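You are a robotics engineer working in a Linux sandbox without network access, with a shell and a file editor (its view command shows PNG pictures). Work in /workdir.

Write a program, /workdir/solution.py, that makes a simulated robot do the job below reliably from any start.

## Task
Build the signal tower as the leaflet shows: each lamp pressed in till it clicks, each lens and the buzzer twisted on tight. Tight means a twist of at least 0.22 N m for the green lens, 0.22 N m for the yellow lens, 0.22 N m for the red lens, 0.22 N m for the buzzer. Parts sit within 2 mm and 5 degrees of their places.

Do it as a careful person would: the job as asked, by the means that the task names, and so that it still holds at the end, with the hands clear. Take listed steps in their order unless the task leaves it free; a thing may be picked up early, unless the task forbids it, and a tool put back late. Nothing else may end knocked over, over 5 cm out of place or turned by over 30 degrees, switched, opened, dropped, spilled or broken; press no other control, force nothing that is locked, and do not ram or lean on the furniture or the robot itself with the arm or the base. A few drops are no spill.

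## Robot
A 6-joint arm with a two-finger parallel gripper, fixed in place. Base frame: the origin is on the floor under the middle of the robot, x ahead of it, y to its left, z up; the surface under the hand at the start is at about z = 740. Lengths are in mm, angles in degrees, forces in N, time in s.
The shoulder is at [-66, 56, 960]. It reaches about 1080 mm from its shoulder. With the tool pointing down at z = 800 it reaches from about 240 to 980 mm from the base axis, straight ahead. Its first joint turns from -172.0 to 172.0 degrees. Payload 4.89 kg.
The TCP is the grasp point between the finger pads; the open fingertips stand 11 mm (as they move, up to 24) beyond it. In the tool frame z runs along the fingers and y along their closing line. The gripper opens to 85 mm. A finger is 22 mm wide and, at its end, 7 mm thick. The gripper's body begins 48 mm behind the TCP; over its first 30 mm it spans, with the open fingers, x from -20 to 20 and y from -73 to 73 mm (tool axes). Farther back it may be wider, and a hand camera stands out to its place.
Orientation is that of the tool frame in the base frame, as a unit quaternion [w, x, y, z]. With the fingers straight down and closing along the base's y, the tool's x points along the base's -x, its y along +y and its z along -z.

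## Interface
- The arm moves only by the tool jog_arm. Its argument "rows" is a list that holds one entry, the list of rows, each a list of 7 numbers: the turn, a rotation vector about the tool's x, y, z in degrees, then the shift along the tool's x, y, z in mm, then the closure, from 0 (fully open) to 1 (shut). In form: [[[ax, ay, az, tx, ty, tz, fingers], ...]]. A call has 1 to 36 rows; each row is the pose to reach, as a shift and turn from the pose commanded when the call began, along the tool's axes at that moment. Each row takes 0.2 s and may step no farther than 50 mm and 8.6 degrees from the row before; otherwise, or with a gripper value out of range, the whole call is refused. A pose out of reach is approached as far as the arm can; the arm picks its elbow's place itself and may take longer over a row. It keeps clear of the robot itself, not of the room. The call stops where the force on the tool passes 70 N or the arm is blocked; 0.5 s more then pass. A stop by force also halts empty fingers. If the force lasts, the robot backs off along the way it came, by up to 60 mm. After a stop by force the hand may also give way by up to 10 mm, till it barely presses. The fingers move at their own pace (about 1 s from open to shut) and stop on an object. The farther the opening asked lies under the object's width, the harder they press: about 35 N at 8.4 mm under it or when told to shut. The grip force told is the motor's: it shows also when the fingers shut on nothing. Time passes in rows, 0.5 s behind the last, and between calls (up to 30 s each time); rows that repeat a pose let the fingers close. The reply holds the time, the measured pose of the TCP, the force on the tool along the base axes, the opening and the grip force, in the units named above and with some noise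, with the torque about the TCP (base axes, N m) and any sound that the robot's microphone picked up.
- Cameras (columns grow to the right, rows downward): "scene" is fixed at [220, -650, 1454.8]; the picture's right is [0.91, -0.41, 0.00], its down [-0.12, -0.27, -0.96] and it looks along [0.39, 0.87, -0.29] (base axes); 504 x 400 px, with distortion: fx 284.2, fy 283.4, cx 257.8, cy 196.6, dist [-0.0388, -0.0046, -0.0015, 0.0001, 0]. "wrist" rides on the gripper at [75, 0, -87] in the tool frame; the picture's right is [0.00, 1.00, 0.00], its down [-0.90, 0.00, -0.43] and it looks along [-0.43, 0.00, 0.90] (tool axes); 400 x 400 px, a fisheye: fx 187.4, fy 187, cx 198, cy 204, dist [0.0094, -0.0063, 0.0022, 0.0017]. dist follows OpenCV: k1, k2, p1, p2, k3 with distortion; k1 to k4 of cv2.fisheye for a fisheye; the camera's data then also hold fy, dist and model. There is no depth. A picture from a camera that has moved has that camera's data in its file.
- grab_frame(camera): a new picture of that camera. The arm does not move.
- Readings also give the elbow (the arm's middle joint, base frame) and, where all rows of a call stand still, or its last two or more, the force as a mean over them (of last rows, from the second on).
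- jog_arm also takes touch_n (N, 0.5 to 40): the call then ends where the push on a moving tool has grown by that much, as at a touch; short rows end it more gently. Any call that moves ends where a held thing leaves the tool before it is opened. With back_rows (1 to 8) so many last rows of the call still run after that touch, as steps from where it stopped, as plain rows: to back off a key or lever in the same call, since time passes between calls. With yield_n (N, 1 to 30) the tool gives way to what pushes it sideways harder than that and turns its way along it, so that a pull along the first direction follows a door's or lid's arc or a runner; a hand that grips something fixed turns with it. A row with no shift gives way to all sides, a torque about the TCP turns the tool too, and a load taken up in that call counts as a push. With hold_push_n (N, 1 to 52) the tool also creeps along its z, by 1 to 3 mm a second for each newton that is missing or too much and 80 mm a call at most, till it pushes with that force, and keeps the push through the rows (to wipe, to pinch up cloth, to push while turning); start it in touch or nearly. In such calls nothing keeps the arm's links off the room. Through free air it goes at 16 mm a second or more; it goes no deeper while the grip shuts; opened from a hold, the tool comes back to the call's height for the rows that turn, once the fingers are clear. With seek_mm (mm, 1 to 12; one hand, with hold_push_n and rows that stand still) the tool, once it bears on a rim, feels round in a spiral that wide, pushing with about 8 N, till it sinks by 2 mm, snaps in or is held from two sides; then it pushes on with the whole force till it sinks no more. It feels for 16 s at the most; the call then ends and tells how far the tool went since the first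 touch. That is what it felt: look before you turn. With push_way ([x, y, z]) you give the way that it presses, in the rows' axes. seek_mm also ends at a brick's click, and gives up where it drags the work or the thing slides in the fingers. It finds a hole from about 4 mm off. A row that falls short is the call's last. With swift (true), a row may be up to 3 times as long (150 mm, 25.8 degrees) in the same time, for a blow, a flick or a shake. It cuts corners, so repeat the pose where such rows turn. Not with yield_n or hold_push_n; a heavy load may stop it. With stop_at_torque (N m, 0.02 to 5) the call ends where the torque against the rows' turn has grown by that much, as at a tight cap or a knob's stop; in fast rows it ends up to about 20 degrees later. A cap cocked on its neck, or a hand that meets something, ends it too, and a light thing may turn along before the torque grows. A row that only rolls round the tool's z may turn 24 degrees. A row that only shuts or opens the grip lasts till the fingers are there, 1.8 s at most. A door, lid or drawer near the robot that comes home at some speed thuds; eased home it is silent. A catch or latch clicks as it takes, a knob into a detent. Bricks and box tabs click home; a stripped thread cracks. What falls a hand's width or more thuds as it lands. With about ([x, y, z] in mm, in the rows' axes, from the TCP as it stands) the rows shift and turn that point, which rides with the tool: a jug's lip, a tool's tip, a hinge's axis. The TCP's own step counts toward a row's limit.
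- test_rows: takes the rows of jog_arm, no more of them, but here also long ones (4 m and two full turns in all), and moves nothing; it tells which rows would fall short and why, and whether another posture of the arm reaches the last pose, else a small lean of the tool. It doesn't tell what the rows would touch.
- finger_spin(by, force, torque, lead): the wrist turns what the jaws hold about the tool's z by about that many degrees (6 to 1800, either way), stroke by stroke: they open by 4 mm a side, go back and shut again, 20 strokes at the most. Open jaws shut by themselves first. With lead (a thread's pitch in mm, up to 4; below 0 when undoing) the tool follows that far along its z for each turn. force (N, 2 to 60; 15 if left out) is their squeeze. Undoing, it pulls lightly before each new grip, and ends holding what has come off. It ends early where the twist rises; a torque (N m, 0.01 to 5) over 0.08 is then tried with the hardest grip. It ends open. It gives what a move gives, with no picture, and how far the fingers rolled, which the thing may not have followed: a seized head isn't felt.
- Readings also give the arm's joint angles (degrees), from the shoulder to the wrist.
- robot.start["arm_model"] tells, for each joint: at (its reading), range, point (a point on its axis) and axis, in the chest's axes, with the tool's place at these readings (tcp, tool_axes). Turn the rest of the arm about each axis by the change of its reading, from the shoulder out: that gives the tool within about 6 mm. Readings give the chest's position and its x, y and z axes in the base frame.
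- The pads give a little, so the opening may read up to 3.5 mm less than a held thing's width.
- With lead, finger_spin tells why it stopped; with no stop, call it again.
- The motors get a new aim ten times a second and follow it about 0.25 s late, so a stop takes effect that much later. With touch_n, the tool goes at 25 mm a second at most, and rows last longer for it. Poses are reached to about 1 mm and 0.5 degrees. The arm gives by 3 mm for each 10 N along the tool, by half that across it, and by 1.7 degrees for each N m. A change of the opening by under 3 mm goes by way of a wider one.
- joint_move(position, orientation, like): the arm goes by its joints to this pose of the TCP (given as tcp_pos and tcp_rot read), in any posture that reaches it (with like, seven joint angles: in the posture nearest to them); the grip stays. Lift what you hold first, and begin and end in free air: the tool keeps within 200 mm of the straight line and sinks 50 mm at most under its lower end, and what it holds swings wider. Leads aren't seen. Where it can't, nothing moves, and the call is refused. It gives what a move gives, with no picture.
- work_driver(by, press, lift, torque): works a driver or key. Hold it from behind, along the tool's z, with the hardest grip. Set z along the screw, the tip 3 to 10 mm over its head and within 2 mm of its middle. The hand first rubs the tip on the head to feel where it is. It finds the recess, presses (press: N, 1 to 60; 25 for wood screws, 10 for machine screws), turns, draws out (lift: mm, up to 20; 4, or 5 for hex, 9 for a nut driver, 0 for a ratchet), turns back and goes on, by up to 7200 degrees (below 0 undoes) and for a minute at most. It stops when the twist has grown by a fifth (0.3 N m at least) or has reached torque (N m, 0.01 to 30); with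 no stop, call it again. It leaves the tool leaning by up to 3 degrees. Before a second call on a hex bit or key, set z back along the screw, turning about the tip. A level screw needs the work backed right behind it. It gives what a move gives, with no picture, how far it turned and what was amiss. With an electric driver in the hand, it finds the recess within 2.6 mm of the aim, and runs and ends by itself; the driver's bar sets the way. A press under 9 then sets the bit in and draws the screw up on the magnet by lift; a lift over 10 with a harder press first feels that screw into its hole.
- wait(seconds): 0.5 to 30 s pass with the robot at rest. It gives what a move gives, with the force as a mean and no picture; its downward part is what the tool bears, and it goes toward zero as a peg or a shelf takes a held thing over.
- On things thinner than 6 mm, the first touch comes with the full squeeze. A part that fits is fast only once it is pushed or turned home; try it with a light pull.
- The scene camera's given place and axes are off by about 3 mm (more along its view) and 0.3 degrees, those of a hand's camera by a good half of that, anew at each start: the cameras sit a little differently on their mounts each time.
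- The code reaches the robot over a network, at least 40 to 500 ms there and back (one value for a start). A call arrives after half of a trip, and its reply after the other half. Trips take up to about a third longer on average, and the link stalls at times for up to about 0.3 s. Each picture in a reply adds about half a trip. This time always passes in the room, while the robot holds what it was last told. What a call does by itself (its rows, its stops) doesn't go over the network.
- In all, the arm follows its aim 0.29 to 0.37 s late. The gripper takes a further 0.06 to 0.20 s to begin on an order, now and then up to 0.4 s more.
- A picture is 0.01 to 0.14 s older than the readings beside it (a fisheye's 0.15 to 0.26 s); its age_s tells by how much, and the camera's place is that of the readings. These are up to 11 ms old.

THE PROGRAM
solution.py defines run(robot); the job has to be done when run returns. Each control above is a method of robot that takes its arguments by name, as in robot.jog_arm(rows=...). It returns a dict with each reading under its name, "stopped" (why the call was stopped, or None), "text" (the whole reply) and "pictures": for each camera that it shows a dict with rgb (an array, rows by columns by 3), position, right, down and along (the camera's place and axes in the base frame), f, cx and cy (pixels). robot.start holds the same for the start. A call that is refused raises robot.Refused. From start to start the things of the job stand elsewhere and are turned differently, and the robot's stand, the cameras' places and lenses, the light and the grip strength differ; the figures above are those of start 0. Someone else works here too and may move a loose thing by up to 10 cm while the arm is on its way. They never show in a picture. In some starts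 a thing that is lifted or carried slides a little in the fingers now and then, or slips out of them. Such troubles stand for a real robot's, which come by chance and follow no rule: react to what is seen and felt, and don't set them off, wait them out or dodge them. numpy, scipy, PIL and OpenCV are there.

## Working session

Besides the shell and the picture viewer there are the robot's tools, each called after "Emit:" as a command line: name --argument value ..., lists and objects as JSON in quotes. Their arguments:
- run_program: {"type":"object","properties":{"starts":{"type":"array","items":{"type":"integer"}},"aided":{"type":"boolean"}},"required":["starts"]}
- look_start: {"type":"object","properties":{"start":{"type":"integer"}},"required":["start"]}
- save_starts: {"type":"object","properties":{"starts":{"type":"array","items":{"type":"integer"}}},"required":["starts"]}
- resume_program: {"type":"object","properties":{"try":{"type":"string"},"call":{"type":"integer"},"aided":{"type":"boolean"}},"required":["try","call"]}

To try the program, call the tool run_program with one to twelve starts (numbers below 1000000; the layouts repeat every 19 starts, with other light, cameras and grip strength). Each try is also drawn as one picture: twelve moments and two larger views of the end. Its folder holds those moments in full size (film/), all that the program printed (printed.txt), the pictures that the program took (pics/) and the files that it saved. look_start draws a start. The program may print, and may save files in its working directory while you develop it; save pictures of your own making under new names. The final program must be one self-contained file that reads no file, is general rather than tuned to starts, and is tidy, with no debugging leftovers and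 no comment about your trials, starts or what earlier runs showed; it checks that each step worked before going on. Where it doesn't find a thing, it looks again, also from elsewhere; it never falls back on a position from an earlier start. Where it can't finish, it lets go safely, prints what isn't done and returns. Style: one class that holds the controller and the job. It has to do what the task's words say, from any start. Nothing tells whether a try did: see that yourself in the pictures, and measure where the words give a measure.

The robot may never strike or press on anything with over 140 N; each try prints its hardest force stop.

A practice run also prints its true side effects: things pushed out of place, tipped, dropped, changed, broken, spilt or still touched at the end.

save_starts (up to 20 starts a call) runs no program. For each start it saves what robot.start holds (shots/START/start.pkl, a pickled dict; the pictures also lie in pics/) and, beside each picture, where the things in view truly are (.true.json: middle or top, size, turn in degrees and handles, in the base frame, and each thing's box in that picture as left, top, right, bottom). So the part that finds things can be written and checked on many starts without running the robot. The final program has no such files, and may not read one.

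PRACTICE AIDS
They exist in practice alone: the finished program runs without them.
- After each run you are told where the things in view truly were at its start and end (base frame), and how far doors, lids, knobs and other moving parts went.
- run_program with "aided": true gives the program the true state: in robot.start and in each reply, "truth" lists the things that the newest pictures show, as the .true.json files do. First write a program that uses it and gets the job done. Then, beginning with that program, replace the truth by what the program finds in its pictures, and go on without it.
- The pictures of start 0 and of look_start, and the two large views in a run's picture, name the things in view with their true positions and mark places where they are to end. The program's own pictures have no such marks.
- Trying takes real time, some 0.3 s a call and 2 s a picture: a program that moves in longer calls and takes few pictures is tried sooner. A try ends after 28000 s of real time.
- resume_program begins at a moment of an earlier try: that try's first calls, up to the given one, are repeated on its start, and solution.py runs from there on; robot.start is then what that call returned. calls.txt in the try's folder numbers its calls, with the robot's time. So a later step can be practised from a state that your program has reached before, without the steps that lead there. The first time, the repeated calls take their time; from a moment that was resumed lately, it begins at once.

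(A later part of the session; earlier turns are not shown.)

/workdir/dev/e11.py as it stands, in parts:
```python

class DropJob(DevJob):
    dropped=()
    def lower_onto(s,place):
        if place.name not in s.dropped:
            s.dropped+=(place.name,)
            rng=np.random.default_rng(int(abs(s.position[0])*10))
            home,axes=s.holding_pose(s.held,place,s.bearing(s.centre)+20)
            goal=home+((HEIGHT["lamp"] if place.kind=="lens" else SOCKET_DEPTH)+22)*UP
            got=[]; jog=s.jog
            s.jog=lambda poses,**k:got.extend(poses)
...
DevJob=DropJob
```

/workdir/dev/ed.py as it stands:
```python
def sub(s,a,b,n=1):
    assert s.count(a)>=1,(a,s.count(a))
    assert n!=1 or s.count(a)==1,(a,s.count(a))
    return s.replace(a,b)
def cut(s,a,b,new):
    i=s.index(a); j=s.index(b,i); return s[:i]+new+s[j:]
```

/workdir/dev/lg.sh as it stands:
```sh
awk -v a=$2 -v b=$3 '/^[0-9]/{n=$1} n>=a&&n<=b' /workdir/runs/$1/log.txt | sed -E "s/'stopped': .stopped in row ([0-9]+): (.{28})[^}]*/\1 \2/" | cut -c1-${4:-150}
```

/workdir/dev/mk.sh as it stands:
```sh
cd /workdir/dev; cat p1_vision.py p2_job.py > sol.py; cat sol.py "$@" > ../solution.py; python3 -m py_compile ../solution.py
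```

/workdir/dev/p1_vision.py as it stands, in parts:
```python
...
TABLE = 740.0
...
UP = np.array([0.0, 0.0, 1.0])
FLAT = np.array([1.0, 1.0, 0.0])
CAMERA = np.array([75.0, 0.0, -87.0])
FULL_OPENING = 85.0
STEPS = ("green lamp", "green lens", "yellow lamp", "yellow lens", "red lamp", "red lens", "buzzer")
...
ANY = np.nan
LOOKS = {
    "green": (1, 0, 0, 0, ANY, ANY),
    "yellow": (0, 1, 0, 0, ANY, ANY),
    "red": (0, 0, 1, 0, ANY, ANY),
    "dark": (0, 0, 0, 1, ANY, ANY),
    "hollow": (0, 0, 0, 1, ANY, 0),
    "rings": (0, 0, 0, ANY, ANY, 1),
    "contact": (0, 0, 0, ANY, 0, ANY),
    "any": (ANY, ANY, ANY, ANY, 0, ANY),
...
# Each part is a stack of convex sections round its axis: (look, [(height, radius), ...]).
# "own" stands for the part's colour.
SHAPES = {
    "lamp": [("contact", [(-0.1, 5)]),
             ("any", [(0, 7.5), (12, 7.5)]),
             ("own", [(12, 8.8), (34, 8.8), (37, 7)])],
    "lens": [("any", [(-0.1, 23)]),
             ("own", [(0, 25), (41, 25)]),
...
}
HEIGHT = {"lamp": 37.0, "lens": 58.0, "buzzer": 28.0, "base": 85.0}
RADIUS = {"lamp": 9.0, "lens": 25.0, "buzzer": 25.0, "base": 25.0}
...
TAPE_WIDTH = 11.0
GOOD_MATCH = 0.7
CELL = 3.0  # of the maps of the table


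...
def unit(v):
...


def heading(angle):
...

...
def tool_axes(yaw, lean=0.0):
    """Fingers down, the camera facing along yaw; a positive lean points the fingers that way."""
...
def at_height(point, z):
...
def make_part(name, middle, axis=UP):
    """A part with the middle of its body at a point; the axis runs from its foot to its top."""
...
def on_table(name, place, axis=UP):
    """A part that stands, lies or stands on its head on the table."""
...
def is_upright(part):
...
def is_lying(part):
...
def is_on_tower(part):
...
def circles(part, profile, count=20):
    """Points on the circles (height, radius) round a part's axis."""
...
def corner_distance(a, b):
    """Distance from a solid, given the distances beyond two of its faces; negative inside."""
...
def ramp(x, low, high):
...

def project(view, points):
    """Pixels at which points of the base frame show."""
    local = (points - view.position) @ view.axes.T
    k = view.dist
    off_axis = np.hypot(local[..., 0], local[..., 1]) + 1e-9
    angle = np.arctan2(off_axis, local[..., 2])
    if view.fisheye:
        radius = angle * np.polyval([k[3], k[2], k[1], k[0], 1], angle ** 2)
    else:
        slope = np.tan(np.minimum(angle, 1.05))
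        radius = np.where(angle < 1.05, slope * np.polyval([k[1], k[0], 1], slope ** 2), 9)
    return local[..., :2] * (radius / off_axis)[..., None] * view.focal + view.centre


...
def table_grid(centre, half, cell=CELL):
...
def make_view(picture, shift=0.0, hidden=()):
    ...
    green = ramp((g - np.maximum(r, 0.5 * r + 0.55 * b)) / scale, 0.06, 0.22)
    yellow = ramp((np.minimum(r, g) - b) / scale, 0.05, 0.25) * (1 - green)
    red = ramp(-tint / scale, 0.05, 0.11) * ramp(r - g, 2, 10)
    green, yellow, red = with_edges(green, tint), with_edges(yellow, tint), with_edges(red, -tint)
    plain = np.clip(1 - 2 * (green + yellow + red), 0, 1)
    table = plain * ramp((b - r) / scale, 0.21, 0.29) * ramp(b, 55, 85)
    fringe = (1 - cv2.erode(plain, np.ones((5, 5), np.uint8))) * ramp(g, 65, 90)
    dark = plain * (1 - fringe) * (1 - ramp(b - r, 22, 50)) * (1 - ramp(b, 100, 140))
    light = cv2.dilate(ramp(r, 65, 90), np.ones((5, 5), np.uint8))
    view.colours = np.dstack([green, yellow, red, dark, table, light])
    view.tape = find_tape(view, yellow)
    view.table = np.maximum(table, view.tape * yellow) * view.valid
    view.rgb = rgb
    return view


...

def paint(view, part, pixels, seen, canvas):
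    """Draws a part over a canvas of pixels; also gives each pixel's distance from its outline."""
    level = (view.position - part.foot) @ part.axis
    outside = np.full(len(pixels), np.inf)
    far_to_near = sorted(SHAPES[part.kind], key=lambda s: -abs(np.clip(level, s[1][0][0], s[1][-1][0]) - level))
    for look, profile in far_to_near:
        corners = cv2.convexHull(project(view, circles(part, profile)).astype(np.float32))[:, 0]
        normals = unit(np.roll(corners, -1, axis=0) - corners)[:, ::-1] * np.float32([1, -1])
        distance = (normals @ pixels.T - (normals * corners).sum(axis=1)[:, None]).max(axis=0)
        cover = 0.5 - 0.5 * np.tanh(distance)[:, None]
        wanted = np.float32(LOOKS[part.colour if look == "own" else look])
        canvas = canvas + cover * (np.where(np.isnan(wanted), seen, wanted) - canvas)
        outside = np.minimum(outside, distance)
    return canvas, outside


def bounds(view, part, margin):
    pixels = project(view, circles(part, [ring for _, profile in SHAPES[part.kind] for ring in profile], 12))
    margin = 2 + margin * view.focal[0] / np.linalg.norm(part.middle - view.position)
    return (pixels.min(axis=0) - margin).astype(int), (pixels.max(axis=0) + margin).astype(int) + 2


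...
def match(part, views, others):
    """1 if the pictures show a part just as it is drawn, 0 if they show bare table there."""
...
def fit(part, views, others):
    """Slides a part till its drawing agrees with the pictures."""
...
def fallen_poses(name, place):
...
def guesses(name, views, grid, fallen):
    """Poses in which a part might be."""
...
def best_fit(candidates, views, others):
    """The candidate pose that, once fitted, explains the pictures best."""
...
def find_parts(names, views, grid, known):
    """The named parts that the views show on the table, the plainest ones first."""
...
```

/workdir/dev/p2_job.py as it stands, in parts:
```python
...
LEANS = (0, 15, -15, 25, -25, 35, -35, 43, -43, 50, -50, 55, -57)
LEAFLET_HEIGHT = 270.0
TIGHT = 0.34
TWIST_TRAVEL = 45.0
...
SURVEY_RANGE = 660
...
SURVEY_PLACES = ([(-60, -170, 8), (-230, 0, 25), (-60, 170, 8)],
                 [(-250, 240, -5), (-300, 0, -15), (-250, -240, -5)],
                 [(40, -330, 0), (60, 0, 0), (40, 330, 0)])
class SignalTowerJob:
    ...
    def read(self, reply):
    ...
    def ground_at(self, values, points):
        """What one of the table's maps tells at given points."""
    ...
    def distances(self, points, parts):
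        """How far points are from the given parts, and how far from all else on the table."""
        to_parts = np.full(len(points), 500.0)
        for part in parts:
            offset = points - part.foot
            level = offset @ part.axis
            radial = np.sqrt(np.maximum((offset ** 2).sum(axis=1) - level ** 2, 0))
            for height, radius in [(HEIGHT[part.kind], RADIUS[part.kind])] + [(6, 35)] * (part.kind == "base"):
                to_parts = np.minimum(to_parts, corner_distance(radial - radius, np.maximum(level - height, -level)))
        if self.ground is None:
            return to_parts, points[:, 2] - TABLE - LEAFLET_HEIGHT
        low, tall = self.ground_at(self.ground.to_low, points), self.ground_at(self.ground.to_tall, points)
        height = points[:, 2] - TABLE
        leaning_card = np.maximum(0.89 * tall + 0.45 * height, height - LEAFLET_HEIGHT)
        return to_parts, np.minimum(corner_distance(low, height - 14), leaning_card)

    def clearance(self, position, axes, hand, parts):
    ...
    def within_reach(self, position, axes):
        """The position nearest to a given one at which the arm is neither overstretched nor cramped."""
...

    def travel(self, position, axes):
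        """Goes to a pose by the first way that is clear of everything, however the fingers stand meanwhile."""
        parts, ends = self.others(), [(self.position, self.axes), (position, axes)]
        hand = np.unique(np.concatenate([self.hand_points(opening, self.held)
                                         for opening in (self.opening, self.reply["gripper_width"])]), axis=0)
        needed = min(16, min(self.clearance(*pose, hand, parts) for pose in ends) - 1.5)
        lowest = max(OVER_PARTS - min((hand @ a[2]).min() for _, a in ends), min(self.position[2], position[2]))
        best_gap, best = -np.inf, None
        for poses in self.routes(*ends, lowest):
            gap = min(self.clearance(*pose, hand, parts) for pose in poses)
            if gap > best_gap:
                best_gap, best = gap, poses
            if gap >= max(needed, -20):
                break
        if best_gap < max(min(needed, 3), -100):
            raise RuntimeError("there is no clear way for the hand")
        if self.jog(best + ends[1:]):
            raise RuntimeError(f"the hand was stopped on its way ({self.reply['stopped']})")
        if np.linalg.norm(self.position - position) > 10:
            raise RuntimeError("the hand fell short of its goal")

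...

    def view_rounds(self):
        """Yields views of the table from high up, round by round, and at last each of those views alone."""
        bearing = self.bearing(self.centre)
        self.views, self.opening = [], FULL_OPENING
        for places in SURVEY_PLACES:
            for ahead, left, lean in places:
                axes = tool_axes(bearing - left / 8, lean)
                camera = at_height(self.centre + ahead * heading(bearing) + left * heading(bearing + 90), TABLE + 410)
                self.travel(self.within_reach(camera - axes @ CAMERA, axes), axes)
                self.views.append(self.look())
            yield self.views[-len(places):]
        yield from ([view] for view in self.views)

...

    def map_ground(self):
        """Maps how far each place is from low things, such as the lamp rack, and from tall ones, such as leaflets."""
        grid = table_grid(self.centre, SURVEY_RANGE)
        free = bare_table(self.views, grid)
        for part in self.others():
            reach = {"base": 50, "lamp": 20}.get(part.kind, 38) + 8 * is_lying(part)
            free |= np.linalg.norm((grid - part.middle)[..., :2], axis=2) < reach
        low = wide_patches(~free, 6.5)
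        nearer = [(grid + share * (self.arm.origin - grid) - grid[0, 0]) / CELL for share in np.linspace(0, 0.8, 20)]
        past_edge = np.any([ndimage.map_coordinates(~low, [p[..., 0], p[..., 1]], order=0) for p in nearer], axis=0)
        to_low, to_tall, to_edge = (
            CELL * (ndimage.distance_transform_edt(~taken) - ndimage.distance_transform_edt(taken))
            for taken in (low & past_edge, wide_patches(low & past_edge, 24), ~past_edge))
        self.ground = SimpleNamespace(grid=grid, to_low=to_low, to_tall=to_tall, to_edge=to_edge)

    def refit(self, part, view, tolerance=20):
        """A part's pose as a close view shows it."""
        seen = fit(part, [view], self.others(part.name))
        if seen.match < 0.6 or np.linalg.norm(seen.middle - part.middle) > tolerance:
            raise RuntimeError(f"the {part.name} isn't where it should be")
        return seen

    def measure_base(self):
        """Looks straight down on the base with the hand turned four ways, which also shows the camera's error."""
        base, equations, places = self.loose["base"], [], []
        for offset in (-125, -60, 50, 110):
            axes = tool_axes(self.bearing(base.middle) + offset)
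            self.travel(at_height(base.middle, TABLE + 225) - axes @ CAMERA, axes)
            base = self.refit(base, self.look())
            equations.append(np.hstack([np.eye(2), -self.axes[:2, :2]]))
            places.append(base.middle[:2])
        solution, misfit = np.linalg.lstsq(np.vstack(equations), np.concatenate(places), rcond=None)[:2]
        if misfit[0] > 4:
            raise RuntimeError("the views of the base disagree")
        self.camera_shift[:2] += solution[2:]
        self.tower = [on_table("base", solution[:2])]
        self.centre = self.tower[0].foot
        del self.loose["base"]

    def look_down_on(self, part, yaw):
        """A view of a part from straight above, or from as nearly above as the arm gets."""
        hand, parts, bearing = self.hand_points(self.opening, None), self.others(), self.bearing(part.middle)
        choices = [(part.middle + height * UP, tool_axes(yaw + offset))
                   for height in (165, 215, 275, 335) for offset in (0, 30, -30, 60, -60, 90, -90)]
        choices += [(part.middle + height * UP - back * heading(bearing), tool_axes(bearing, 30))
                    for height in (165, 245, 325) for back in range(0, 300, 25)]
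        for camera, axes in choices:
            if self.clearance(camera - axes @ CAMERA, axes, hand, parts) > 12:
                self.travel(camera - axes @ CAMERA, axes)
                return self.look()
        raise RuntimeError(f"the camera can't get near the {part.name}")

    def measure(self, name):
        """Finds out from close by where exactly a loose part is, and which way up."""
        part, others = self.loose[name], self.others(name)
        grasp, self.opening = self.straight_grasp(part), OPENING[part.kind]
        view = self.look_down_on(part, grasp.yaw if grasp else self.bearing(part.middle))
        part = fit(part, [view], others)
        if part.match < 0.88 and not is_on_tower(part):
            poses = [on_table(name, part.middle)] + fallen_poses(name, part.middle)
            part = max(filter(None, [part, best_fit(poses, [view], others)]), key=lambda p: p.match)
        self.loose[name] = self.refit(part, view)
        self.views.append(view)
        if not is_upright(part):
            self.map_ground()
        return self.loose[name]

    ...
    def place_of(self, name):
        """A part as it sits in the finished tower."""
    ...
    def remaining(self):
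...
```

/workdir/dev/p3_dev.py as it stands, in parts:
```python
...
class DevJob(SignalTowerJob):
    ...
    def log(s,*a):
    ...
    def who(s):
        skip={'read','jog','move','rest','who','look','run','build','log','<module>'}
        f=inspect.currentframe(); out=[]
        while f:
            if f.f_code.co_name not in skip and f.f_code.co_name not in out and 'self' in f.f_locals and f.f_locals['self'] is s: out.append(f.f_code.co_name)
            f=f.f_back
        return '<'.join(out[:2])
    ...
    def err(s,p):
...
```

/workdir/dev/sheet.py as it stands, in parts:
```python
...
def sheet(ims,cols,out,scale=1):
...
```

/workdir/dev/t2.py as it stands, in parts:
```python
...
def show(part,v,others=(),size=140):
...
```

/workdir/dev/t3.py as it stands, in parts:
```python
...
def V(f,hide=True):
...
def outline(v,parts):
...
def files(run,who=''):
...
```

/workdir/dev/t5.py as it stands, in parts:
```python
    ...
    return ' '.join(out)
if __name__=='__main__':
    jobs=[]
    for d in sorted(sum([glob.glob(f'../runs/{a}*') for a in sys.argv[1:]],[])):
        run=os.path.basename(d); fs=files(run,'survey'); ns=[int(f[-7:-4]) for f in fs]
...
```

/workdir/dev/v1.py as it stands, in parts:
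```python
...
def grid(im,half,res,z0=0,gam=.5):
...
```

```bash
cd /workdir/dev && sh lg.sh 022_start18 171 186 140 | grep -v SURVEY; sh lg.sh 022_start18 472 484 140 | grep -v SURVEY; python3 - <<'E'
from t2 import *
ims=[]
def add(f,p=None):
    v=V('../runs/'+f+'.pkl'); im=cv2.resize(outline(v,[p] if p else []),(400,400),interpolation=cv2.INTER_AREA)
    if p: im[-120:,:360]=show(p,v,[o for o in v.d['others'] if o.name!=p.name],120)
    ims.append(im)
add('022_start17/x_019',on_table('red lens',[625.4,-687.5],-UP))
add(files('022_start17','measure')[-1][8:-4])
add('022_start10/x_157',on_table('yellow lamp',[559.1,395.9],heading(62)))
add('022_start11/x_113',on_table('green lens',[425.3,596.9],-UP))
add('022_start18/x_184'); add('022_start18/x_481')
sheet(ims,3,'../view/a.png')
E
```

```text
171 PIC view_rounds<survey 
172 t395 travel<look_down_on [703.1, 633.0, 827.9] y100.3 l0.2 F [-0.1, 0.1, -0.3] M 0.0 w 37.0 0.0 
173 PIC look_down_on<measure 
  FIT yellow lamp [717.  561.1 749. ] [-0.69  0.72  0.  ] d 0.0 m 0.95 [ 0.1 -0.2  0. ] 90
174 t401 travel<reach_for [709.6, 559.3, 836.6] y-1.4 l0.3 F [0.1, -0.0, 0.2] M 0.0 w 41.7 0.0 
175 PIC reach_for<drag_clear 
  FIT yellow lamp [717.2 560.9 749. ] [-0.68  0.73  0.  ] d 0.3 m 0.93 [ 0.3 -0.5  0. ] 90
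176 t405 reach_for<drag_clear [707.9, 558.1, 766.3] y-1.4 l0.3 F [-0.1, 0.0, 0.1] M -0.01 w 41.7 0.0 
177 t407 settle<reach_for [708.8, 558.9, 766.3] y-1.4 l0.3 F [-0.4, 0.2, 0.0] M -0.03 w 41.7 0.0 
178 PIC reach_for<drag_clear 
  FIT yellow lamp [717.4 561.6 749. ] [-0.69  0.73  0.  ] d 0.7 m 0.92 [0.5 0.2 0. ] 90
179 t409 set_fingers<drag_clear [708.7, 558.9, 766.6] y-1.4 l0.3 F [-0.4, 0.0, 0.6] M -0.04 w 18.3 41.1 
180 t413 drag_clear<fetch [634.7, 586.4, 767.4] y-1.4 l0.3 F [-0.1, 0.1, 0.2] M 0.0 w 18.3 41.0 
181 t415 set_fingers<let_go [634.7, 586.4, 767.4] y-1.4 l0.3 F [-0.2, 0.1, -0.1] M -0.02 w 40.7 0.0 
182 t417 let_go<drag_clear [633.7, 586.0, 826.2] y-1.4 l0.3 F [-0.0, -0.1, 0.3] M 0.0 w 40.7 0.0 
183 t421 travel<look_down_on [696.1, 641.7, 826.8] y45.2 l0.0 F [0.1, 0.3, -0.2] M -0.03 w 36.2 0.0 
184 PIC look_down_on<measure 
  FIT yellow lamp [650.3 584.9 749. ] [-0.98  0.18  0.  ] d 0.1 m 0.93 [ 0.2 -0.1  0. ] 90
185 t428 travel<reach_for [641.2, 586.9, 839.1] y169.4 l43.1 F [-0.1, -0.2, 0.4] M 0.03 w 36.2 0.0 
186 PIC reach_for<pick 
  FIT yellow lamp [650.8 585.2 749. ] [-0.98  0.18  0.  ] d 0.6 m 0.94 [0.7 0.2 0. ] 90
472 t1043 set_fingers<back_off [617.7, 303.7, 853.1] y-32.0 l24.5 F [-0.0, -0.0, -0.0] M 0.01 w 15.0 0.1 
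473 t1045 back_off [617.9, 304.2, 897.7] y-32.0 l24.5 F [-0.2, 0.0, 0.4] M 0.01 w 15.0 0.2 
474 t1051 travel<view_rounds [728.1, 338.5, 1074.0] y58.6 l7.7 F [-0.1, -0.1, 0.1] M 0.03 w 85.2 0.0 
475 PIC view_rounds<survey 
476 t1055 travel<view_rounds [529.4, 358.7, 1101.6] y37.5 l25.3 F [-0.2, 0.1, -0.1] M 0.01 w 85.2 0.0 
477 PIC view_rounds<survey 
478 t1060 travel<view_rounds [560.7, 557.2, 1074.3] y16.4 l7.9 F [-0.1, 0.3, 0.1] M 0.04 w 85.2 0.1 
479 PIC view_rounds<survey 
480 t1068 travel<look_down_on [808.4, 272.2, 850.7] y-7.5 l0.3 F [-0.8, -0.4, 0.8] M -0.02 w 67.8 0.0 
481 PIC look_down_on<measure 
  FIT red lens [734.9 282.5 772. ] [ 0.  0. -1.] d 0.0 m 0.98 [0.9 0.5 0. ] 180
482 t1074 travel<reach_for [730.6, 280.3, 833.5] y22.6 l34.8 F [0.0, -0.0, -0.4] M -0.01 w 67.8 0.0 
483 PIC reach_for<pick 
  FIT red lens [732.8 281.5 772. ] [ 0.  0. -1.] d 2.4 m 0.98 [-1.2 -0.5  0. ] 180
484 t1077 reach_for<pick [730.0, 280.4, 784.9] y23.0 l35.3 F [-0.1, 0.3, -0.1] M 0.0 w 67.8 0.2 
```

View /workdir/view/a.png

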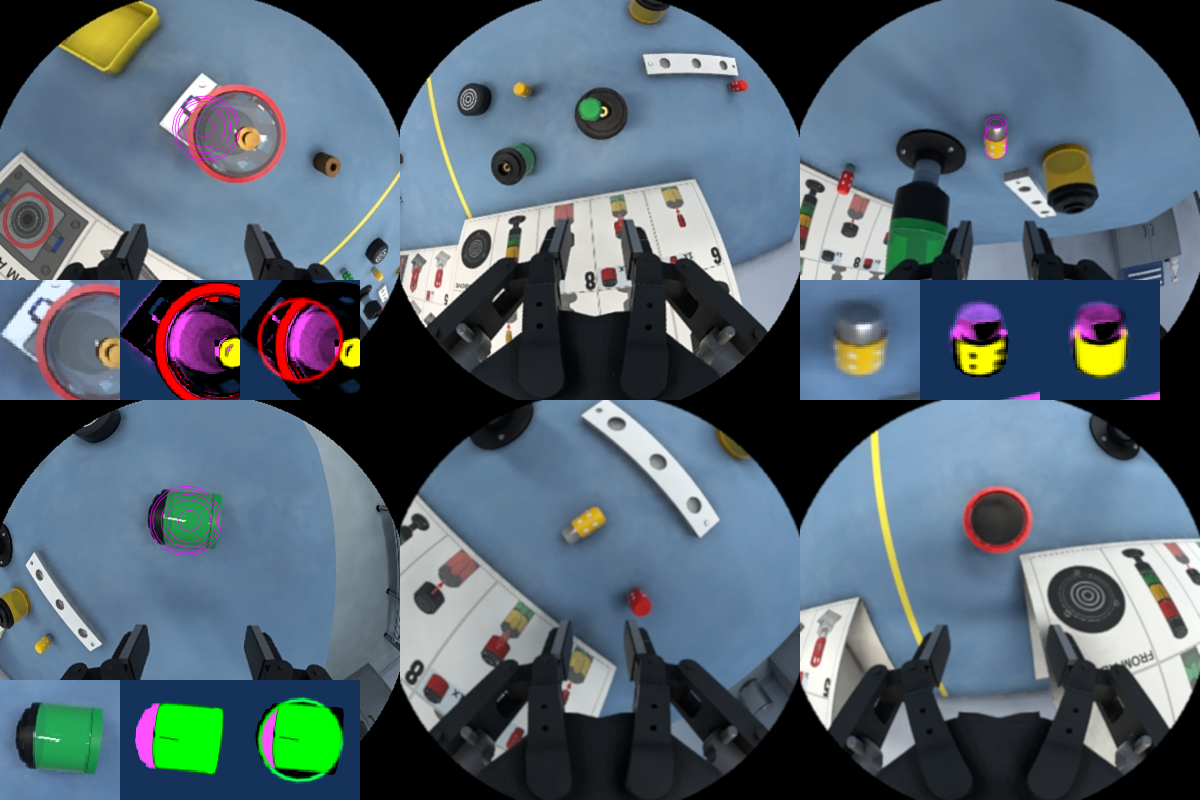

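```bash
cd /workdir/dev && sh lg.sh 022_start18 232 250 130 | grep -vE "SURVEY (red|buzz)|PIC (view|look|reach)"; sh lg.sh 022_start18 251 322 130 | awk '{for(i=1;i<=NF;i++){if($i~/^y-?[0-9]/)y=$i; if($i=="M")m=$(i+1)}; printf "%s:%s ", y, m}'; echo; sh lg.sh 022_start18 566 660 130 | grep -E "buzzer"
```

```text
233 t537 travel<view_rounds [351.0, 482.1, 1058.1] y7.7 l5.3 F [-0.2, 0.0, -0.1] M -0.01 w 85.1 0.1 
235 t541 travel<view_rounds [430.3, 283.8, 1048.1] y37.1 l15.2 F [0.1, -0.3, -0.0] M -0.01 w 85.1 0.1 
237 t546 travel<view_rounds [600.7, 154.1, 1056.0] y67.4 l5.0 F [0.2, -0.0, 0.2] M 0.01 w 85.1 0.1 
239 t552 travel<view_rounds [856.7, 265.2, 1063.2] y78.8 l0.4 F [-0.1, 0.1, 0.4] M 0.0 w 85.1 0.1 
241 t556 travel<view_rounds [728.5, 510.9, 1062.4] y37.4 l0.2 F [-0.1, 0.2, 0.1] M 0.03 w 85.1 0.1 
243 t561 travel<view_rounds [524.9, 700.5, 1062.3] y-3.6 l0.3 F [-0.2, 0.0, 0.2] M -0.02 w 85.1 0.0 
  SURVEY yellow lens [623. 449. 889.] [0. 0. 1.] m 0.77 [ 0.4  3.4 -2. ] 15
245 t568 travel<look_down_on [636.6, 523.6, 966.3] y78.1 l0.3 F [-0.1, -0.1, -0.1] M -0.03 w 68.7 0.0 
  FIT yellow lens [622.8 449.6 889. ]  d 0.0 m 0.99 [-0.2  3.6 -2. ] 15
247 t572 travel<reach_for [623.4, 449.6, 954.2] y78.6 l0.3 F [0.1, -0.3, 0.1] M -0.02 w 68.7 0.0 
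  FIT yellow lens [623.5 447.2 889. ]  d 2.4 m 0.74 [ 0.5  1.2 -2. ] 15
249 t575 reach_for<pick [622.4, 449.3, 906.9] y78.6 l0.5 F [0.2, -0.4, -0.3] M 0.02 w 68.7 0.0 
  FIT yellow lens [624.1 448.6 889. ]  d 1.7 m 0.77 [ 1.1  2.6 -2. ] 15
y79.1:0.06 y78.6:0.01 y57.2:-0.01 y57.2:-0.01 y57.2:-0.01 y57.2:0.02 y57.2:0.01 y58.0:-0.02 y58.0:0.04 y44.3:0.01 y30.0:0.01 y16.1:0.0 y15.5:0.03 y15.1:0.02 y14.3:0.06 y13.6:0.06 y13.1:0.01 y12.6:-0.01 y12.1:0.03 y11.3:0.06 y10.6:0.07 y10.1:0.03 y9.7:0.04 y9.0:0.02 y8.2:0.08 y7.6:0.04 y6.1:0.05 y4.5:0.08 y3.0:0.05 y1.6:0.05 y0.0:0.06 y-1.0:0.05 y-3.0:0.05 y-4.5:0.06 y-5.9:0.05 y-7.1:0.06 y-8.8:0.0 y-10.3:0.01 y-11.8:0.01 y-13.4:0.03 y-14.9:0.06 y-16.3:0.02 y-17.8:0.06 y-19.4:0.01 y-20.9:0.0 y-22.5:0.07 y-24.0:0.04 y-25.4:0.03 y-27.1:0.04 y-28.5:0.09 y-29.5:0.04 y-31.3:0.04 y-32.9:0.01 y-34.5:0.1 y-35.7:0.01 y-37.4:0.13 y-38.9:0.1 y-40.4:0.0 y-41.9:-0.03 y-43.4:0.0 y-45.0:0.15 y-46.3:0.02 y-47.8:0.05 y-49.4:0.0 y-50.9:0.19 y-52.2:0.11 y-37.7:-0.01 y-22.6:0.06 y-7.6:0.04 y7.5:-0.02 y7.5:0.01 y7.5:-0.03 y7.5:-0.03 
  SURVEY buzzer [402. 464. 754.] [ 0.  0. -1.] m 0.96 [ 1.4 -1.3  0. ] 180
  FIT buzzer [402.1 465.1 754. ] [ 0.  0. -1.] d 0.0 m 1.00 [1.1 0.1 0. ] 180
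  FIT buzzer [401.  463.4 754. ] [ 0.  0. -1.] d 2.0 m 0.99 [ 0.  -1.6  0. ] 180
  FIT buzzer [399.3 461.7 754. ] [ 0.  0. -1.] d 4.4 m 0.96 [-1.7 -3.3  0. ] 180
  SETDOWN buzzer
577 PIC set_down<fetch HELD buzzer true-est [4.2 0.3 4.1] tilt 92 est 89.9
  FIT buzzer [502.5 420.5 765. ] [ 0.24 -0.97  0.  ] d 0.0 m 0.99 [0.5 0.5 0. ] 90
  FIT buzzer [503.3 418.1 765. ] [ 0.25 -0.97  0.  ] d 2.6 m 0.66 [ 1.3 -1.9  0. ] 90
  NOFIT buzzer [502.5 420.4 765. ] [ 0.29 -0.96  0.  ] d 0.2 m 0.51 [0.5 0.4 0. ] 90
  SURVEY buzzer [502. 421. 765.] [-0.25  0.97  0.  ] m 0.91 [0.4 0.6 0. ] 90
  FIT buzzer [502.6 420.7 765. ] [-0.24  0.97  0.  ] d 0.0 m 0.99 [0.6 0.7 0. ] 90
  FIT buzzer [503.  421.3 765. ] [-0.25  0.97  0.  ] d 0.7 m 0.98 [1.  1.3 0. ] 90
  FIT buzzer [502.  421.8 765. ] [-0.25  0.97  0.  ] d 1.3 m 0.97 [0.  1.8 0. ] 90
  SETDOWN buzzer
608 PIC set_down<fetch HELD buzzer true-est [0.9 0.4 1.4] tilt 179 est 0.4
  FIT buzzer [497.9 423.5 754. ] [ 0.  0. -1.] d 0.0 m 1.00 [0.9 0.5 0. ] 180
  FIT buzzer [496.6 422.2 754. ] [ 0.  0. -1.] d 1.9 m 0.99 [-0.4 -0.8  0. ] 180
  FIT buzzer [494.4 420.3 754. ] [ 0.  0. -1.] d 4.8 m 0.96 [-2.6 -2.7  0. ] 180
  SETDOWN buzzer
623 PIC set_down<fetch HELD buzzer true-est [ 0.8  0.1 -0.3] tilt 90 est 90.1
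  FIT buzzer [501.  424.4 765. ] [ 0.24 -0.97  0.  ] d 0.0 m 0.99 [1.  0.4 0. ] 90
  FIT buzzer [501.6 421.9 765. ] [ 0.28 -0.96  0.  ] d 2.5 m 0.65 [ 1.6 -2.1  0. ] 90
  NOFIT buzzer [500.6 424.7 765. ] [ 0.29 -0.96  0.  ] d 0.5 m 0.50 [0.6 0.7 0. ] 90
  SURVEY buzzer [500. 425. 765.] [-0.24  0.97  0.  ] m 0.91 [0.3 0.8 0. ] 90
  FIT buzzer [500.9 424.7 765. ] [-0.24  0.97  0.  ] d 0.0 m 0.99 [0.9 0.7 0. ] 90
  FIT buzzer [500.7 425.1 765. ] [-0.24  0.97  0.  ] d 0.5 m 0.98 [0.7 1.1 0. ] 90
  FIT buzzer [500.3 425.8 765. ] [-0.26  0.97  0.  ] d 1.3 m 0.96 [0.3 1.8 0. ] 90
  SETDOWN buzzer
  SURVEY buzzer [436. 547. 754.] [0. 0. 1.] m 0.91 [ 0.2 -1.2  0. ] 0
```

```bash
cd /workdir/dev && python3 - <<'E'
from t2 import *
ims=[]
fs=[f for f in files('022_start18') if 562<=int(f[-7:-4])<=608]+files('022_start18')[-8:-4]
for f in fs:
    v=V(f)
    if 'buzzer' not in v.truth: continue
    p=make_part('buzzer',np.array(v.truth['buzzer']['centre'])); lo,hi=bounds(v,p,12); lo=np.maximum(lo,0)
    r=v.rgb[...,0]; th=cv2.morphologyEx(r,cv2.MORPH_TOPHAT,np.ones((5,5),np.uint8))
    a=np.clip(v.rgb[lo[1]:hi[1],lo[0]:hi[0],::-1]*2,0,255); b=np.dstack([v.colours[...,5]*255,np.clip(th*10,0,255),np.clip(th*10,0,255)])[lo[1]:hi[1],lo[0]:hi[0]]
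    im=np.hstack([cv2.resize(x.astype(np.uint8),(150,150),interpolation=cv2.INTER_NEAREST) for x in (a,b)]); cv2.putText(im,f[-7:-4],(2,12),0,.4,(0,0,255),1); ims.append(im)
sheet(ims,4,'../view/a.png')
E
```

```text
(no output)
```

View /workdir/view/a.png

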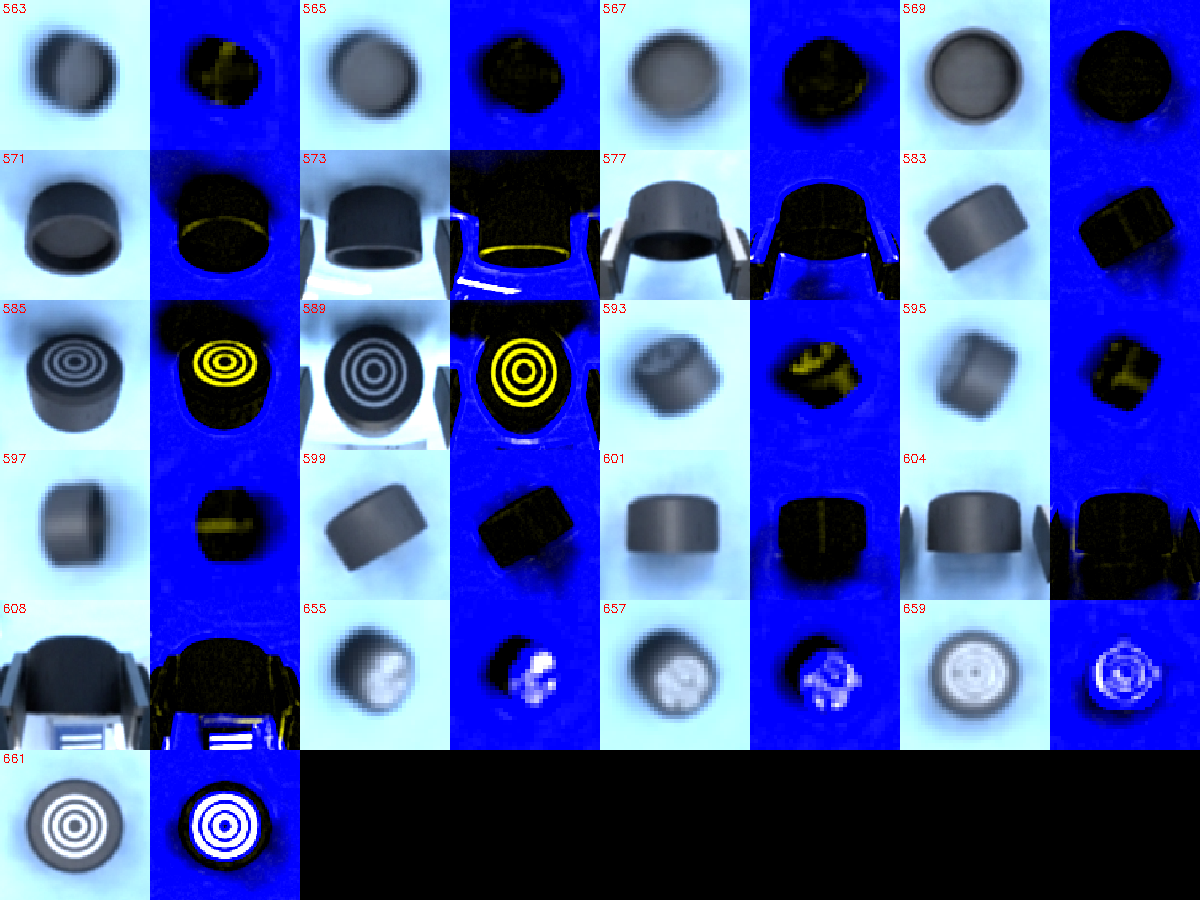

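```bash
cd /workdir/dev && cp p1_vision.py p1_old.py && cp p2_job.py p2_old.py && python3 - <<'E'
from ed import *
s=open('p1_vision.py').read()
s=sub(s,'''    "contact": (0, 0, 0, ANY, 0, ANY),''','''    "metal": (0, 0, 0, ANY, 0, ANY),''')
s=sub(s,'''# "own" stands for the part's colour.
''','''# "own" stands for the part's colour; through a "mouth" the dark ceiling of a lens shows.
''')
s=sub(s,'''[("contact", [(-0.1, 5)]),
             ("any", [(0, 7.5), (12, 7.5)]),''','''[("metal", [(0, 7.5), (9, 7.5)]),
             ("any", [(9, 7.5), (12, 7.5)]),''')
s=sub(s,'''[("any", [(-0.1, 23)]),''','''[("mouth", [(-0.1, 21.5)]),''')
s=sub(s,'''    "hollow":''','''    "mouth": (0, 0, 0, 1, ANY, ANY),
    "hollow":''')
s=sub(s,'''HEIGHT = {''','''CEILING = [(41, 23)]
HEIGHT = {''')
s=cut(s,'def paint(','def bounds','''def beyond_outline(view, part, profile, pixels):
    """How far pixels lie outside the outline of one of a part's sections."""
    corners = cv2.convexHull(project(view, circles(part, profile)).astype(np.float32))[:, 0]
    normals = unit(np.roll(corners, -1, axis=0) - corners)[:, ::-1] * np.float32([1, -1])
    return (normals @ pixels.T - (normals * corners).sum(axis=1)[:, None]).max(axis=0)


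def paint(view, part, pixels, seen, canvas):
    """Draws a part over a canvas of pixels; also gives each pixel's distance from its outline."""
    level = (view.position - part.foot) @ part.axis
    outside = np.full(len(pixels), np.inf)
    far_to_near = sorted(SHAPES[part.kind], key=lambda s: -abs(np.clip(level, s[1][0][0], s[1][-1][0]) - level))
    for look, profile in far_to_near:
        distance = beyond_outline(view, part, profile, pixels)
        if look == "mouth":
            distance = np.maximum(distance, beyond_outline(view, part, CEILING, pixels))
        cover = 0.5 - 0.5 * np.tanh(distance)[:, None]
        wanted = np.float32(LOOKS[part.colour if look == "own" else look])
        canvas = canvas + cover * (np.where(np.isnan(wanted), seen, wanted) - canvas)
        outside = np.minimum(outside, distance)
    return canvas, outside


''')
s=sub(s,'''    light = cv2.dilate(ramp(r, 65, 90), np.ones((5, 5), np.uint8))
''','''    lines = ramp(cv2.morphologyEx(r, cv2.MORPH_TOPHAT, square(5)), 10, 18)
    light = np.maximum(cv2.dilate(ramp(r, 65, 90), square(5)), cv2.dilate(lines, square(7)))
''')
import re
s=re.sub(r'np\.ones\(\((\d), \1\)(, np\.uint8)?\)',r'square(\1)',s)
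s=sub(s,'def project(','''def square(size):
    return np.ones((size, size), np.uint8)


def project(''')
open('p1_vision.py','w').write(s)
E
sh mk.sh p3_dev.py e11.py; cat t5.py
cat > t7.py <<'E'
from t3 import *
from multiprocessing import Pool
def rounds(run):
    fs=files(run,'survey'); out=[]
    for f in fs:
        if out and len(out[-1])<3 and int(f[-7:-4])-int(out[-1][-1][-7:-4])<=3: out[-1].append(f)
        else: out.append([f])
    return out
def one(fs):
    vs=[V(f) for f in fs]; truth={}
    for v in vs: truth.update(v.truth)
    c=np.mean([v.position for v in vs],axis=0); c=c+100*unit((c-[60,0,0])*FLAT); grid=table_grid(c,660)
    tower=[p for p in vs[0].d['others'] if p.kind=='base' or is_on_tower(p)]
    names=[n for n in STEPS if n not in [p.name for p in tower]]+['base']*(not tower)
    found=find_parts(names,vs,grid,tower); out=[]
    for n,p in found.items():
        if n in truth:
            e=np.linalg.norm(p.foot+HEIGHT[p.kind]/2*p.axis-truth[n]['centre']); tl=np.degrees(np.arccos(p.axis[2]))
            out.append(('true' if e<6 and abs(tl-truth[n]['tilt'])<20 else 'WRONG',p.match,n,round(tl),fs[0][8:-4],round(e,1)))
    for n in names:
        if n not in found: out.append(('missed',0,n,truth.get(n,{}).get('tilt'),fs[0][8:-4],sum(n in v.truth for v in vs)))
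    known=tower+list(found.values())
    if len(found)==len(names):
      for tag,views in [('false',vs)]+[('false1',[v]) for v in vs]:
        for n in STEPS:
            for fallen in (False,True):
                p=best_fit(guesses(n,views,grid,fallen),views,known)
                if p and p.match>.6: out.append((tag,p.match,n,round(np.degrees(np.arccos(p.axis[2]))),fs[[id(v) for v in vs].index(id(views[0]))][8:-4],p.middle[:2].round().tolist(),round(min(np.linalg.norm((p.middle-o.middle)[:2]) for o in known))))
    return out
if __name__=='__main__':
    runs=[d.split('/')[-1] for a in sys.argv[1:] for d in sorted(glob.glob(f'../runs/{a}*'))]
    res=sum(Pool(2).map(one,sum([rounds(r) for r in runs],[]),1),[])
    pickle.dump(res,open('/tmp/t7.pkl','wb'))
    for tag,sign,k in (('true',1,8),('WRONG',1,12),('false',-1,8),('false1',-1,14)):
        r=sorted([x for x in res if x[0]==tag],key=lambda x:sign*x[1]); print(tag,len(r))
        for x in r[:k]: print('   %.2f'%x[1],*x[2:])
E
time OMP_NUM_THREADS=1 timeout 560 python3 t7.py 020 022_start17 022_start11 021_start4
```

```text
from t3 import *
import time,os
from multiprocessing import Pool
def one(a):
    run,fs=a; vs=[V(f) for f in fs]; T={}
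    for v in vs: T.update(v.truth)
    known=[p for p in vs[0].d['others'] if p.kind=='base' or p.foot[2]>810]
    names=[n for n in STEPS+('base',) if all(p.name!=n for p in known)]
    c=known[0].foot if known else np.mean([T[n]['centre'] for n in STEPS if n in T],axis=0); g=table_grid(c,600)
    t=time.time(); f=find_parts(names,vs,g,known); out=[run,fs[0][-7:-4],'%.1fs'%(time.time()-t)]
    for n in names:
        if n not in f: out.append('MISSING:'+n); continue
        p=f[n]; o='%.2f'%p.match
        if n in T:
            others=known+[q for q in f.values() if q is not p]
            alt=[fit(on_table(n,p.middle,a),vs,others).match for a in [UP,-UP,-p.axis] if a@p.axis<.9]
            o+='/%.2f'%max(alt); e=np.linalg.norm((p.foot+HEIGHT[p.kind]/2*p.axis-T[n]['centre'])[:2])
            if e>7: o+='!err%.0f'%e
            if abs(np.degrees(np.arccos(p.axis[2]))-T[n]['tilt'])>20: o+='!TILT'
            elif T[n]['tilt']>20: o+='(%d)'%T[n]['tilt']
        out.append(o)
    return ' '.join(out)
if __name__=='__main__':
    jobs=[]
    for d in sorted(sum([glob.glob(f'../runs/{a}*') for a in sys.argv[1:]],[])):
        run=os.path.basename(d); fs=files(run,'survey'); ns=[int(f[-7:-4]) for f in fs]
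        jobs+=[(run,fs[i:i+3]) for i in range(len(fs)-2) if i==0 or ns[i]-ns[i-1]>4][:3]
    with Pool(os.cpu_count()) as P:
        for r in P.imap(one,jobs): print(r)
true 311
   0.75 green lens 0 020_start13/x_012 2.3
   0.78 yellow lens 0 021_start4/x_185 2.6
   0.79 yellow lens 0 021_start4/x_070 2.2
   0.79 yellow lens 0 021_start4/x_115 2.1
   0.79 yellow lens 0 021_start4/x_137 2.3
   0.79 yellow lens 0 021_start4/x_207 2.2
   0.79 yellow lens 0 021_start4/x_223 2.3
   0.81 yellow lamp 0 022_start17/x_142 2.7
WRONG 0
false 11
   0.74 yellow lamp 180 020_start18/x_005 [970.0, 154.0] 378
   0.72 yellow lamp 180 020_start14/x_057 [764.0, -753.0] 360
   0.72 yellow lamp 90 020_start12/x_005 [461.0, 1067.0] 218
   0.70 yellow lamp 180 020_start14/x_074 [765.0, -754.0] 362
   0.70 yellow lamp 180 020_start14/x_005 [761.0, -751.0] 358
   0.70 buzzer 0 020_start12/x_074 [799.0, 1105.0] 531
   0.67 yellow lamp 180 022_start11/x_005 [815.0, 154.0] 187
   0.64 yellow lamp 180 022_start11/x_165 [818.0, 155.0] 259
false1 103
   0.86 red lens 90 020_start12/x_009 [859.0, 1161.0] 452
   0.84 buzzer 90 020_start11/x_005 [605.0, -10.0] 289
   0.82 buzzer 90 020_start10/x_009 [554.0, -55.0] 276
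   0.80 yellow lamp 0 021_start4/x_008 [764.0, 640.0] 96
   0.79 yellow lamp 0 020_start13/x_036 [804.0, 628.0] 96
   0.79 yellow lamp 90 020_start14/x_078 [724.0, -688.0] 287
   0.79 yellow lens 180 020_start12/x_007 [931.0, 1177.0] 518
   0.79 yellow lamp 90 021_start4/x_358 [823.0, 258.0] 281
   0.79 yellow lamp 180 020_start18/x_005 [974.0, 153.0] 382
   0.79 green lens 90 020_start10/x_009 [537.0, -61.0] 278
   0.79 yellow lens 90 020_start10/x_009 [537.0, -61.0] 278
   0.79 red lens 90 020_start10/x_009 [537.0, -61.0] 278
   0.78 yellow lamp 180 022_start11/x_074 [813.0, 156.0] 255
   0.78 yellow lamp 0 021_start4/x_139 [763.0, 639.0] 95
real	5m52.681s
user	10m52.821s
sys	0m45.405s
```

```bash
cd /workdir/dev && python3 - <<'E'
from ed import *
s=open('p2_job.py').read()
s=cut(s,'    def view_rounds(self','    def map_ground','''    def view_from(self, ahead, left, lean):
        """A view of the table from one of the SURVEY_PLACES."""
        bearing = self.bearing(self.centre)
        axes = tool_axes(bearing - left / 8, lean)
        camera = at_height(self.centre + ahead * heading(bearing) + left * heading(bearing + 90), TABLE + 410)
        self.travel(self.within_reach(camera - axes @ CAMERA, axes), axes)
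        return self.look()

    def search(self, names, views):
        """Notes those of the named parts that the views show better than earlier ones did."""
        known = [part for part in self.others() if part.name not in names]
        found = list(find_parts(names, views, table_grid(self.centre, SURVEY_RANGE), known).values())
        if self.tower and self.remaining()[0] in names:  # it may sit loose on the tower
            place = self.place_of(self.remaining()[0])
            found += [fit(make_part(place.name, place.middle + rise * UP), views, known) for rise in (0, 5, 10)]
        for part in found:
            if part.match > (self.loose[part.name].match if part.name in self.loose else GOOD_MATCH):
                self.loose[part.name] = part

    def survey(self, names):
        """Finds the named parts from high up, and from further places while any is missing or in doubt."""
        self.loose, self.views, self.opening = {}, [], FULL_OPENING
        for places in SURVEY_PLACES:
            wanted = [name for name in names if name not in self.loose or self.loose[name].match < SURE_MATCH]
            if wanted:
                self.views += [self.view_from(*place) for place in places]
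                self.search(wanted, self.views[-len(places):])
        for view in self.views:
            self.search([name for name in names if name not in self.loose], [view])
        self.map_ground()

''')
s=sub(s,'''        self.ground = SimpleNamespace(grid=grid, to_low=to_low, to_tall=to_tall, to_edge=to_edge)
''','''        offsets = grid[to_tall < 0] - (self.loose["base"].foot if "base" in self.loose else self.centre)
        ranges = np.linalg.norm(offsets, axis=1)
        backward = unit(offsets[ranges < ranges.min(initial=np.inf) + 15].sum(axis=0))  # the way the leaflet leans
        self.ground = SimpleNamespace(grid=grid, to_low=to_low, to_tall=to_tall, to_edge=to_edge, backward=backward)
''')
s=sub(s,'''        low, tall = self.ground_at(self.ground.to_low, points), self.ground_at(self.ground.to_tall, points)
        height = points[:, 2] - TABLE
        leaning_card = np.maximum(0.89 * tall + 0.45 * height, height - LEAFLET_HEIGHT)
        return to_parts, np.minimum(corner_distance(low, height - 14), leaning_card)
''','''        ground, height = self.ground, points[:, 2] - TABLE
        to_rack = corner_distance(self.ground_at(ground.to_low, points), height - RACK_HEIGHT)
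        recess = LEAFLET_SLOPE * height
        to_card = np.minimum(self.ground_at(ground.to_tall, points) + recess,
                             self.ground_at(ground.to_tall, points - np.outer(recess, ground.backward)))
        return to_parts, np.minimum(to_rack, np.maximum(to_card / np.hypot(1, LEAFLET_SLOPE), height - LEAFLET_HEIGHT))
''')
s=sub(s,"LEAFLET_HEIGHT = 270.0\n","RACK_HEIGHT = 14.0\nLEAFLET_HEIGHT = 270.0\nLEAFLET_SLOPE = 0.5  # how far its face recedes for each mm of height\n")
s=cut(s,'    def refit(self','    def measure_base','''    def refit(self, part, view, tolerance=20, least=0.6):
        """A part's pose as a close view shows it, provided that it hasn't plainly moved."""
        others = self.others(part.name)
        seen = fit(part, [view], others)
        moved = np.linalg.norm(seen.middle - part.middle) > tolerance and seen.match > match(part, [view], others) + 0.1
        if moved or seen.match < least:
            raise RuntimeError(f"the {part.name} isn't where it should be")
        return seen

''')
s=sub(s,'''        choices = [(part.middle + height * UP, tool_axes(yaw + offset))
''','''        aslant = 0.7 * part.axis * (part.kind == "buzzer" and is_lying(part))  # only its rings tell its two ends apart
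        choices = [(part.middle + height * (UP + aslant), tool_axes(yaw + offset))
''')
s=cut(s,"        if part.match < 0.88 and not","        self.views.append(view)",'''        if part.match < 0.9 and not is_on_tower(part):
            poses = [on_table(name, part.middle)] + fallen_poses(name, part.middle)
            poses += guesses(name, [view], table_grid(part.middle, 75), True)
            other = best_fit(poses, [view], others)
            if other and other.match > part.match + 0.04:
                part = other
        self.loose[name] = self.refit(part, view, least=SURE_MATCH)
''')
open('p2_job.py','w').write(s)
s=open('p1_vision.py').read()
s=sub(s,"GOOD_MATCH = 0.7\n","GOOD_MATCH = 0.7\nSURE_MATCH = 0.78\n")
open('p1_vision.py','w').write(s)
s=open('p3_dev.py').read()
s=cut(s,"    def refit(s","    def travel",'''    def refit(s,part,view,tolerance=20,least=.6):
        try: q=super().refit(part,view,tolerance,least); tag='  FIT'
        except RuntimeError: q=fit(part,[view],s.others(part.name)); tag='  NOFIT'; raise
        finally: s.log(tag,part.name,q.middle.round(1),'' if is_upright(q) else q.axis.round(2),'d %.1f'%np.linalg.norm(q.middle-part.middle),'m %.2f'%q.match,*s.err(q))
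        return q
''')
s=sub(s,"'<module>'}","'<module>','<listcomp>'}")
open('p3_dev.py','w').write(s)
E
sh mk.sh p3_dev.py e11.py
cat > t8.py <<'E'
from t3 import *
from multiprocessing import Pool
import re
class J(SignalTowerJob):
    def __init__(s): pass
    def straight_grasp(s,p): return SimpleNamespace(yaw=0)
    def map_ground(s): pass
def one(a):
    f,name=a; v=V(f); j=J(); j.look_down_on=lambda *a:v; j.views=[]
    j.tower=[]; j.loose={p.name:p for p in v.d['others']}; t=v.truth.get(name); p0=j.loose[name]
    far=not t or np.linalg.norm(p0.middle-t['centre'])>30
    try: p=j.measure(name)
    except RuntimeError: return ('gone' if far else 'MISS',fit(p0,[v],j.others(name)).match,name,f[8:-4])
    if not t: return ('FALSE',p.match,name,f[8:-4])
    e=p.foot+HEIGHT[p.kind]/2*p.axis-t['centre']; tl=np.degrees(np.arccos(p.axis[2]))
    return (f'{p.kind} {tl:.0f}' if abs(tl-t['tilt'])<20 and np.linalg.norm(e)<5 else 'WRONG',p.match,name,f[8:-4],e.round(1),tl,t['tilt'])
if __name__=='__main__':
    jobs=[]
    for a in sys.argv[1:]:
        for d in sorted(glob.glob(f'../runs/{a}*')):
            L=open(d+'/log.txt').read()
            jobs+=[(f'{d}/x_{int(n):03d}.pkl',name) for n,name in re.findall(r'(\d+) PIC look_down_on<measure *\n  (?:NO)?FIT (\D+) \[',L)]
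    res=Pool(2).map(one,jobs)
    for tag in sorted({r[0] for r in res}):
        r=sorted([x for x in res if x[0]==tag],key=lambda x:x[1]); print(tag,len(r),'median %.2f'%np.median([x[1] for x in r]))
        for x in r[:8 if tag.isupper() or tag=='gone' else 2]: print('    %.2f'%x[1],*x[2:])
E
time OMP_NUM_THREADS=1 python3 t8.py 019 02
```

```text
WRONG 6 median 0.90
    0.90 green lamp 022_start17/x_100 [-1.5 -2.  -9.5] 0.0 0
    0.90 green lamp 022_start17/x_148 [-1.2 -2.2 -9.5] 0.0 0
    0.90 green lamp 022_start17/x_076 [-1.2 -2.8 -9.5] 0.0 0
    0.90 green lamp 022_start17/x_058 [-1.4 -2.4 -9.5] 0.0 0
    0.90 green lamp 022_start17/x_124 [-1.1 -2.1 -9.5] 0.0 0
    0.91 green lamp 022_start17/x_166 [-1.8 -2.2 -9.5] 0.0 0
buzzer 0 23 median 0.99
    0.96 buzzer 019_start7/x_267 [-0.1 -0.6  0. ] 0.0 0
    0.97 buzzer 019_start3/x_158 [-0.8 -0.   0. ] 0.0 0
buzzer 180 3 median 1.00
    0.99 buzzer 021_start4/x_475 [-0.9 -0.2  0. ] 180.0 180
    1.00 buzzer 022_start18/x_569 [1.1 0.1 0. ] 180.0 180
buzzer 90 5 median 0.99
    0.99 buzzer 021_start4/x_491 [-0.2  0.   0. ] 90.0 90
    0.99 buzzer 022_start18/x_599 [0.6 0.7 0. ] 90.0 90
gone 7 median 0.00
    -0.01 green lens 022_start11/x_068
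    0.00 green lens 020_start11/x_052
    0.00 green lens 022_start18/x_118
    0.00 yellow lens 020_start10/x_086
    0.07 green lens 021_start4/x_111
    0.18 red lens 022_start17/x_019
    0.37 yellow lamp 021_start4/x_219
lamp 0 64 median 0.98
    0.91 green lamp 020_start13/x_040 [-1.1 -0.   0.5] 0.0 0
    0.93 green lamp 019_start9/x_033 [ 1.2 -0.5  0.5] 0.0 0
lamp 90 41 median 0.93
    0.89 yellow lamp 021_start4/x_256 [-1.5 -0.   0. ] 90.0 90
    0.91 yellow lamp 021_start4/x_241 [-1.2  0.1  0. ] 90.0 90
lens 0 63 median 0.99
    0.93 red lens 020_start12/x_019 [ 1.4 -0.5  0. ] 0.0 0
    0.94 yellow lens 019_start9/x_019 [ 0.6 -0.7  0. ] 0.0 0
lens 180 4 median 0.92
    0.91 red lens 022_start18/x_481 [0.8 0.4 0. ] 180.0 180
    0.92 red lens 022_start18/x_450 [1.  0.4 0. ] 180.0 180
lens 90 15 median 0.95
    0.92 green lens 019_start7/x_062 [-0.7  0.1  0. ] 90.0 90
    0.93 green lens 019_start7/x_128 [0.3 0.5 0. ] 90.0 90
real	0m13.259s
user	0m23.492s
sys	0m1.274s
```

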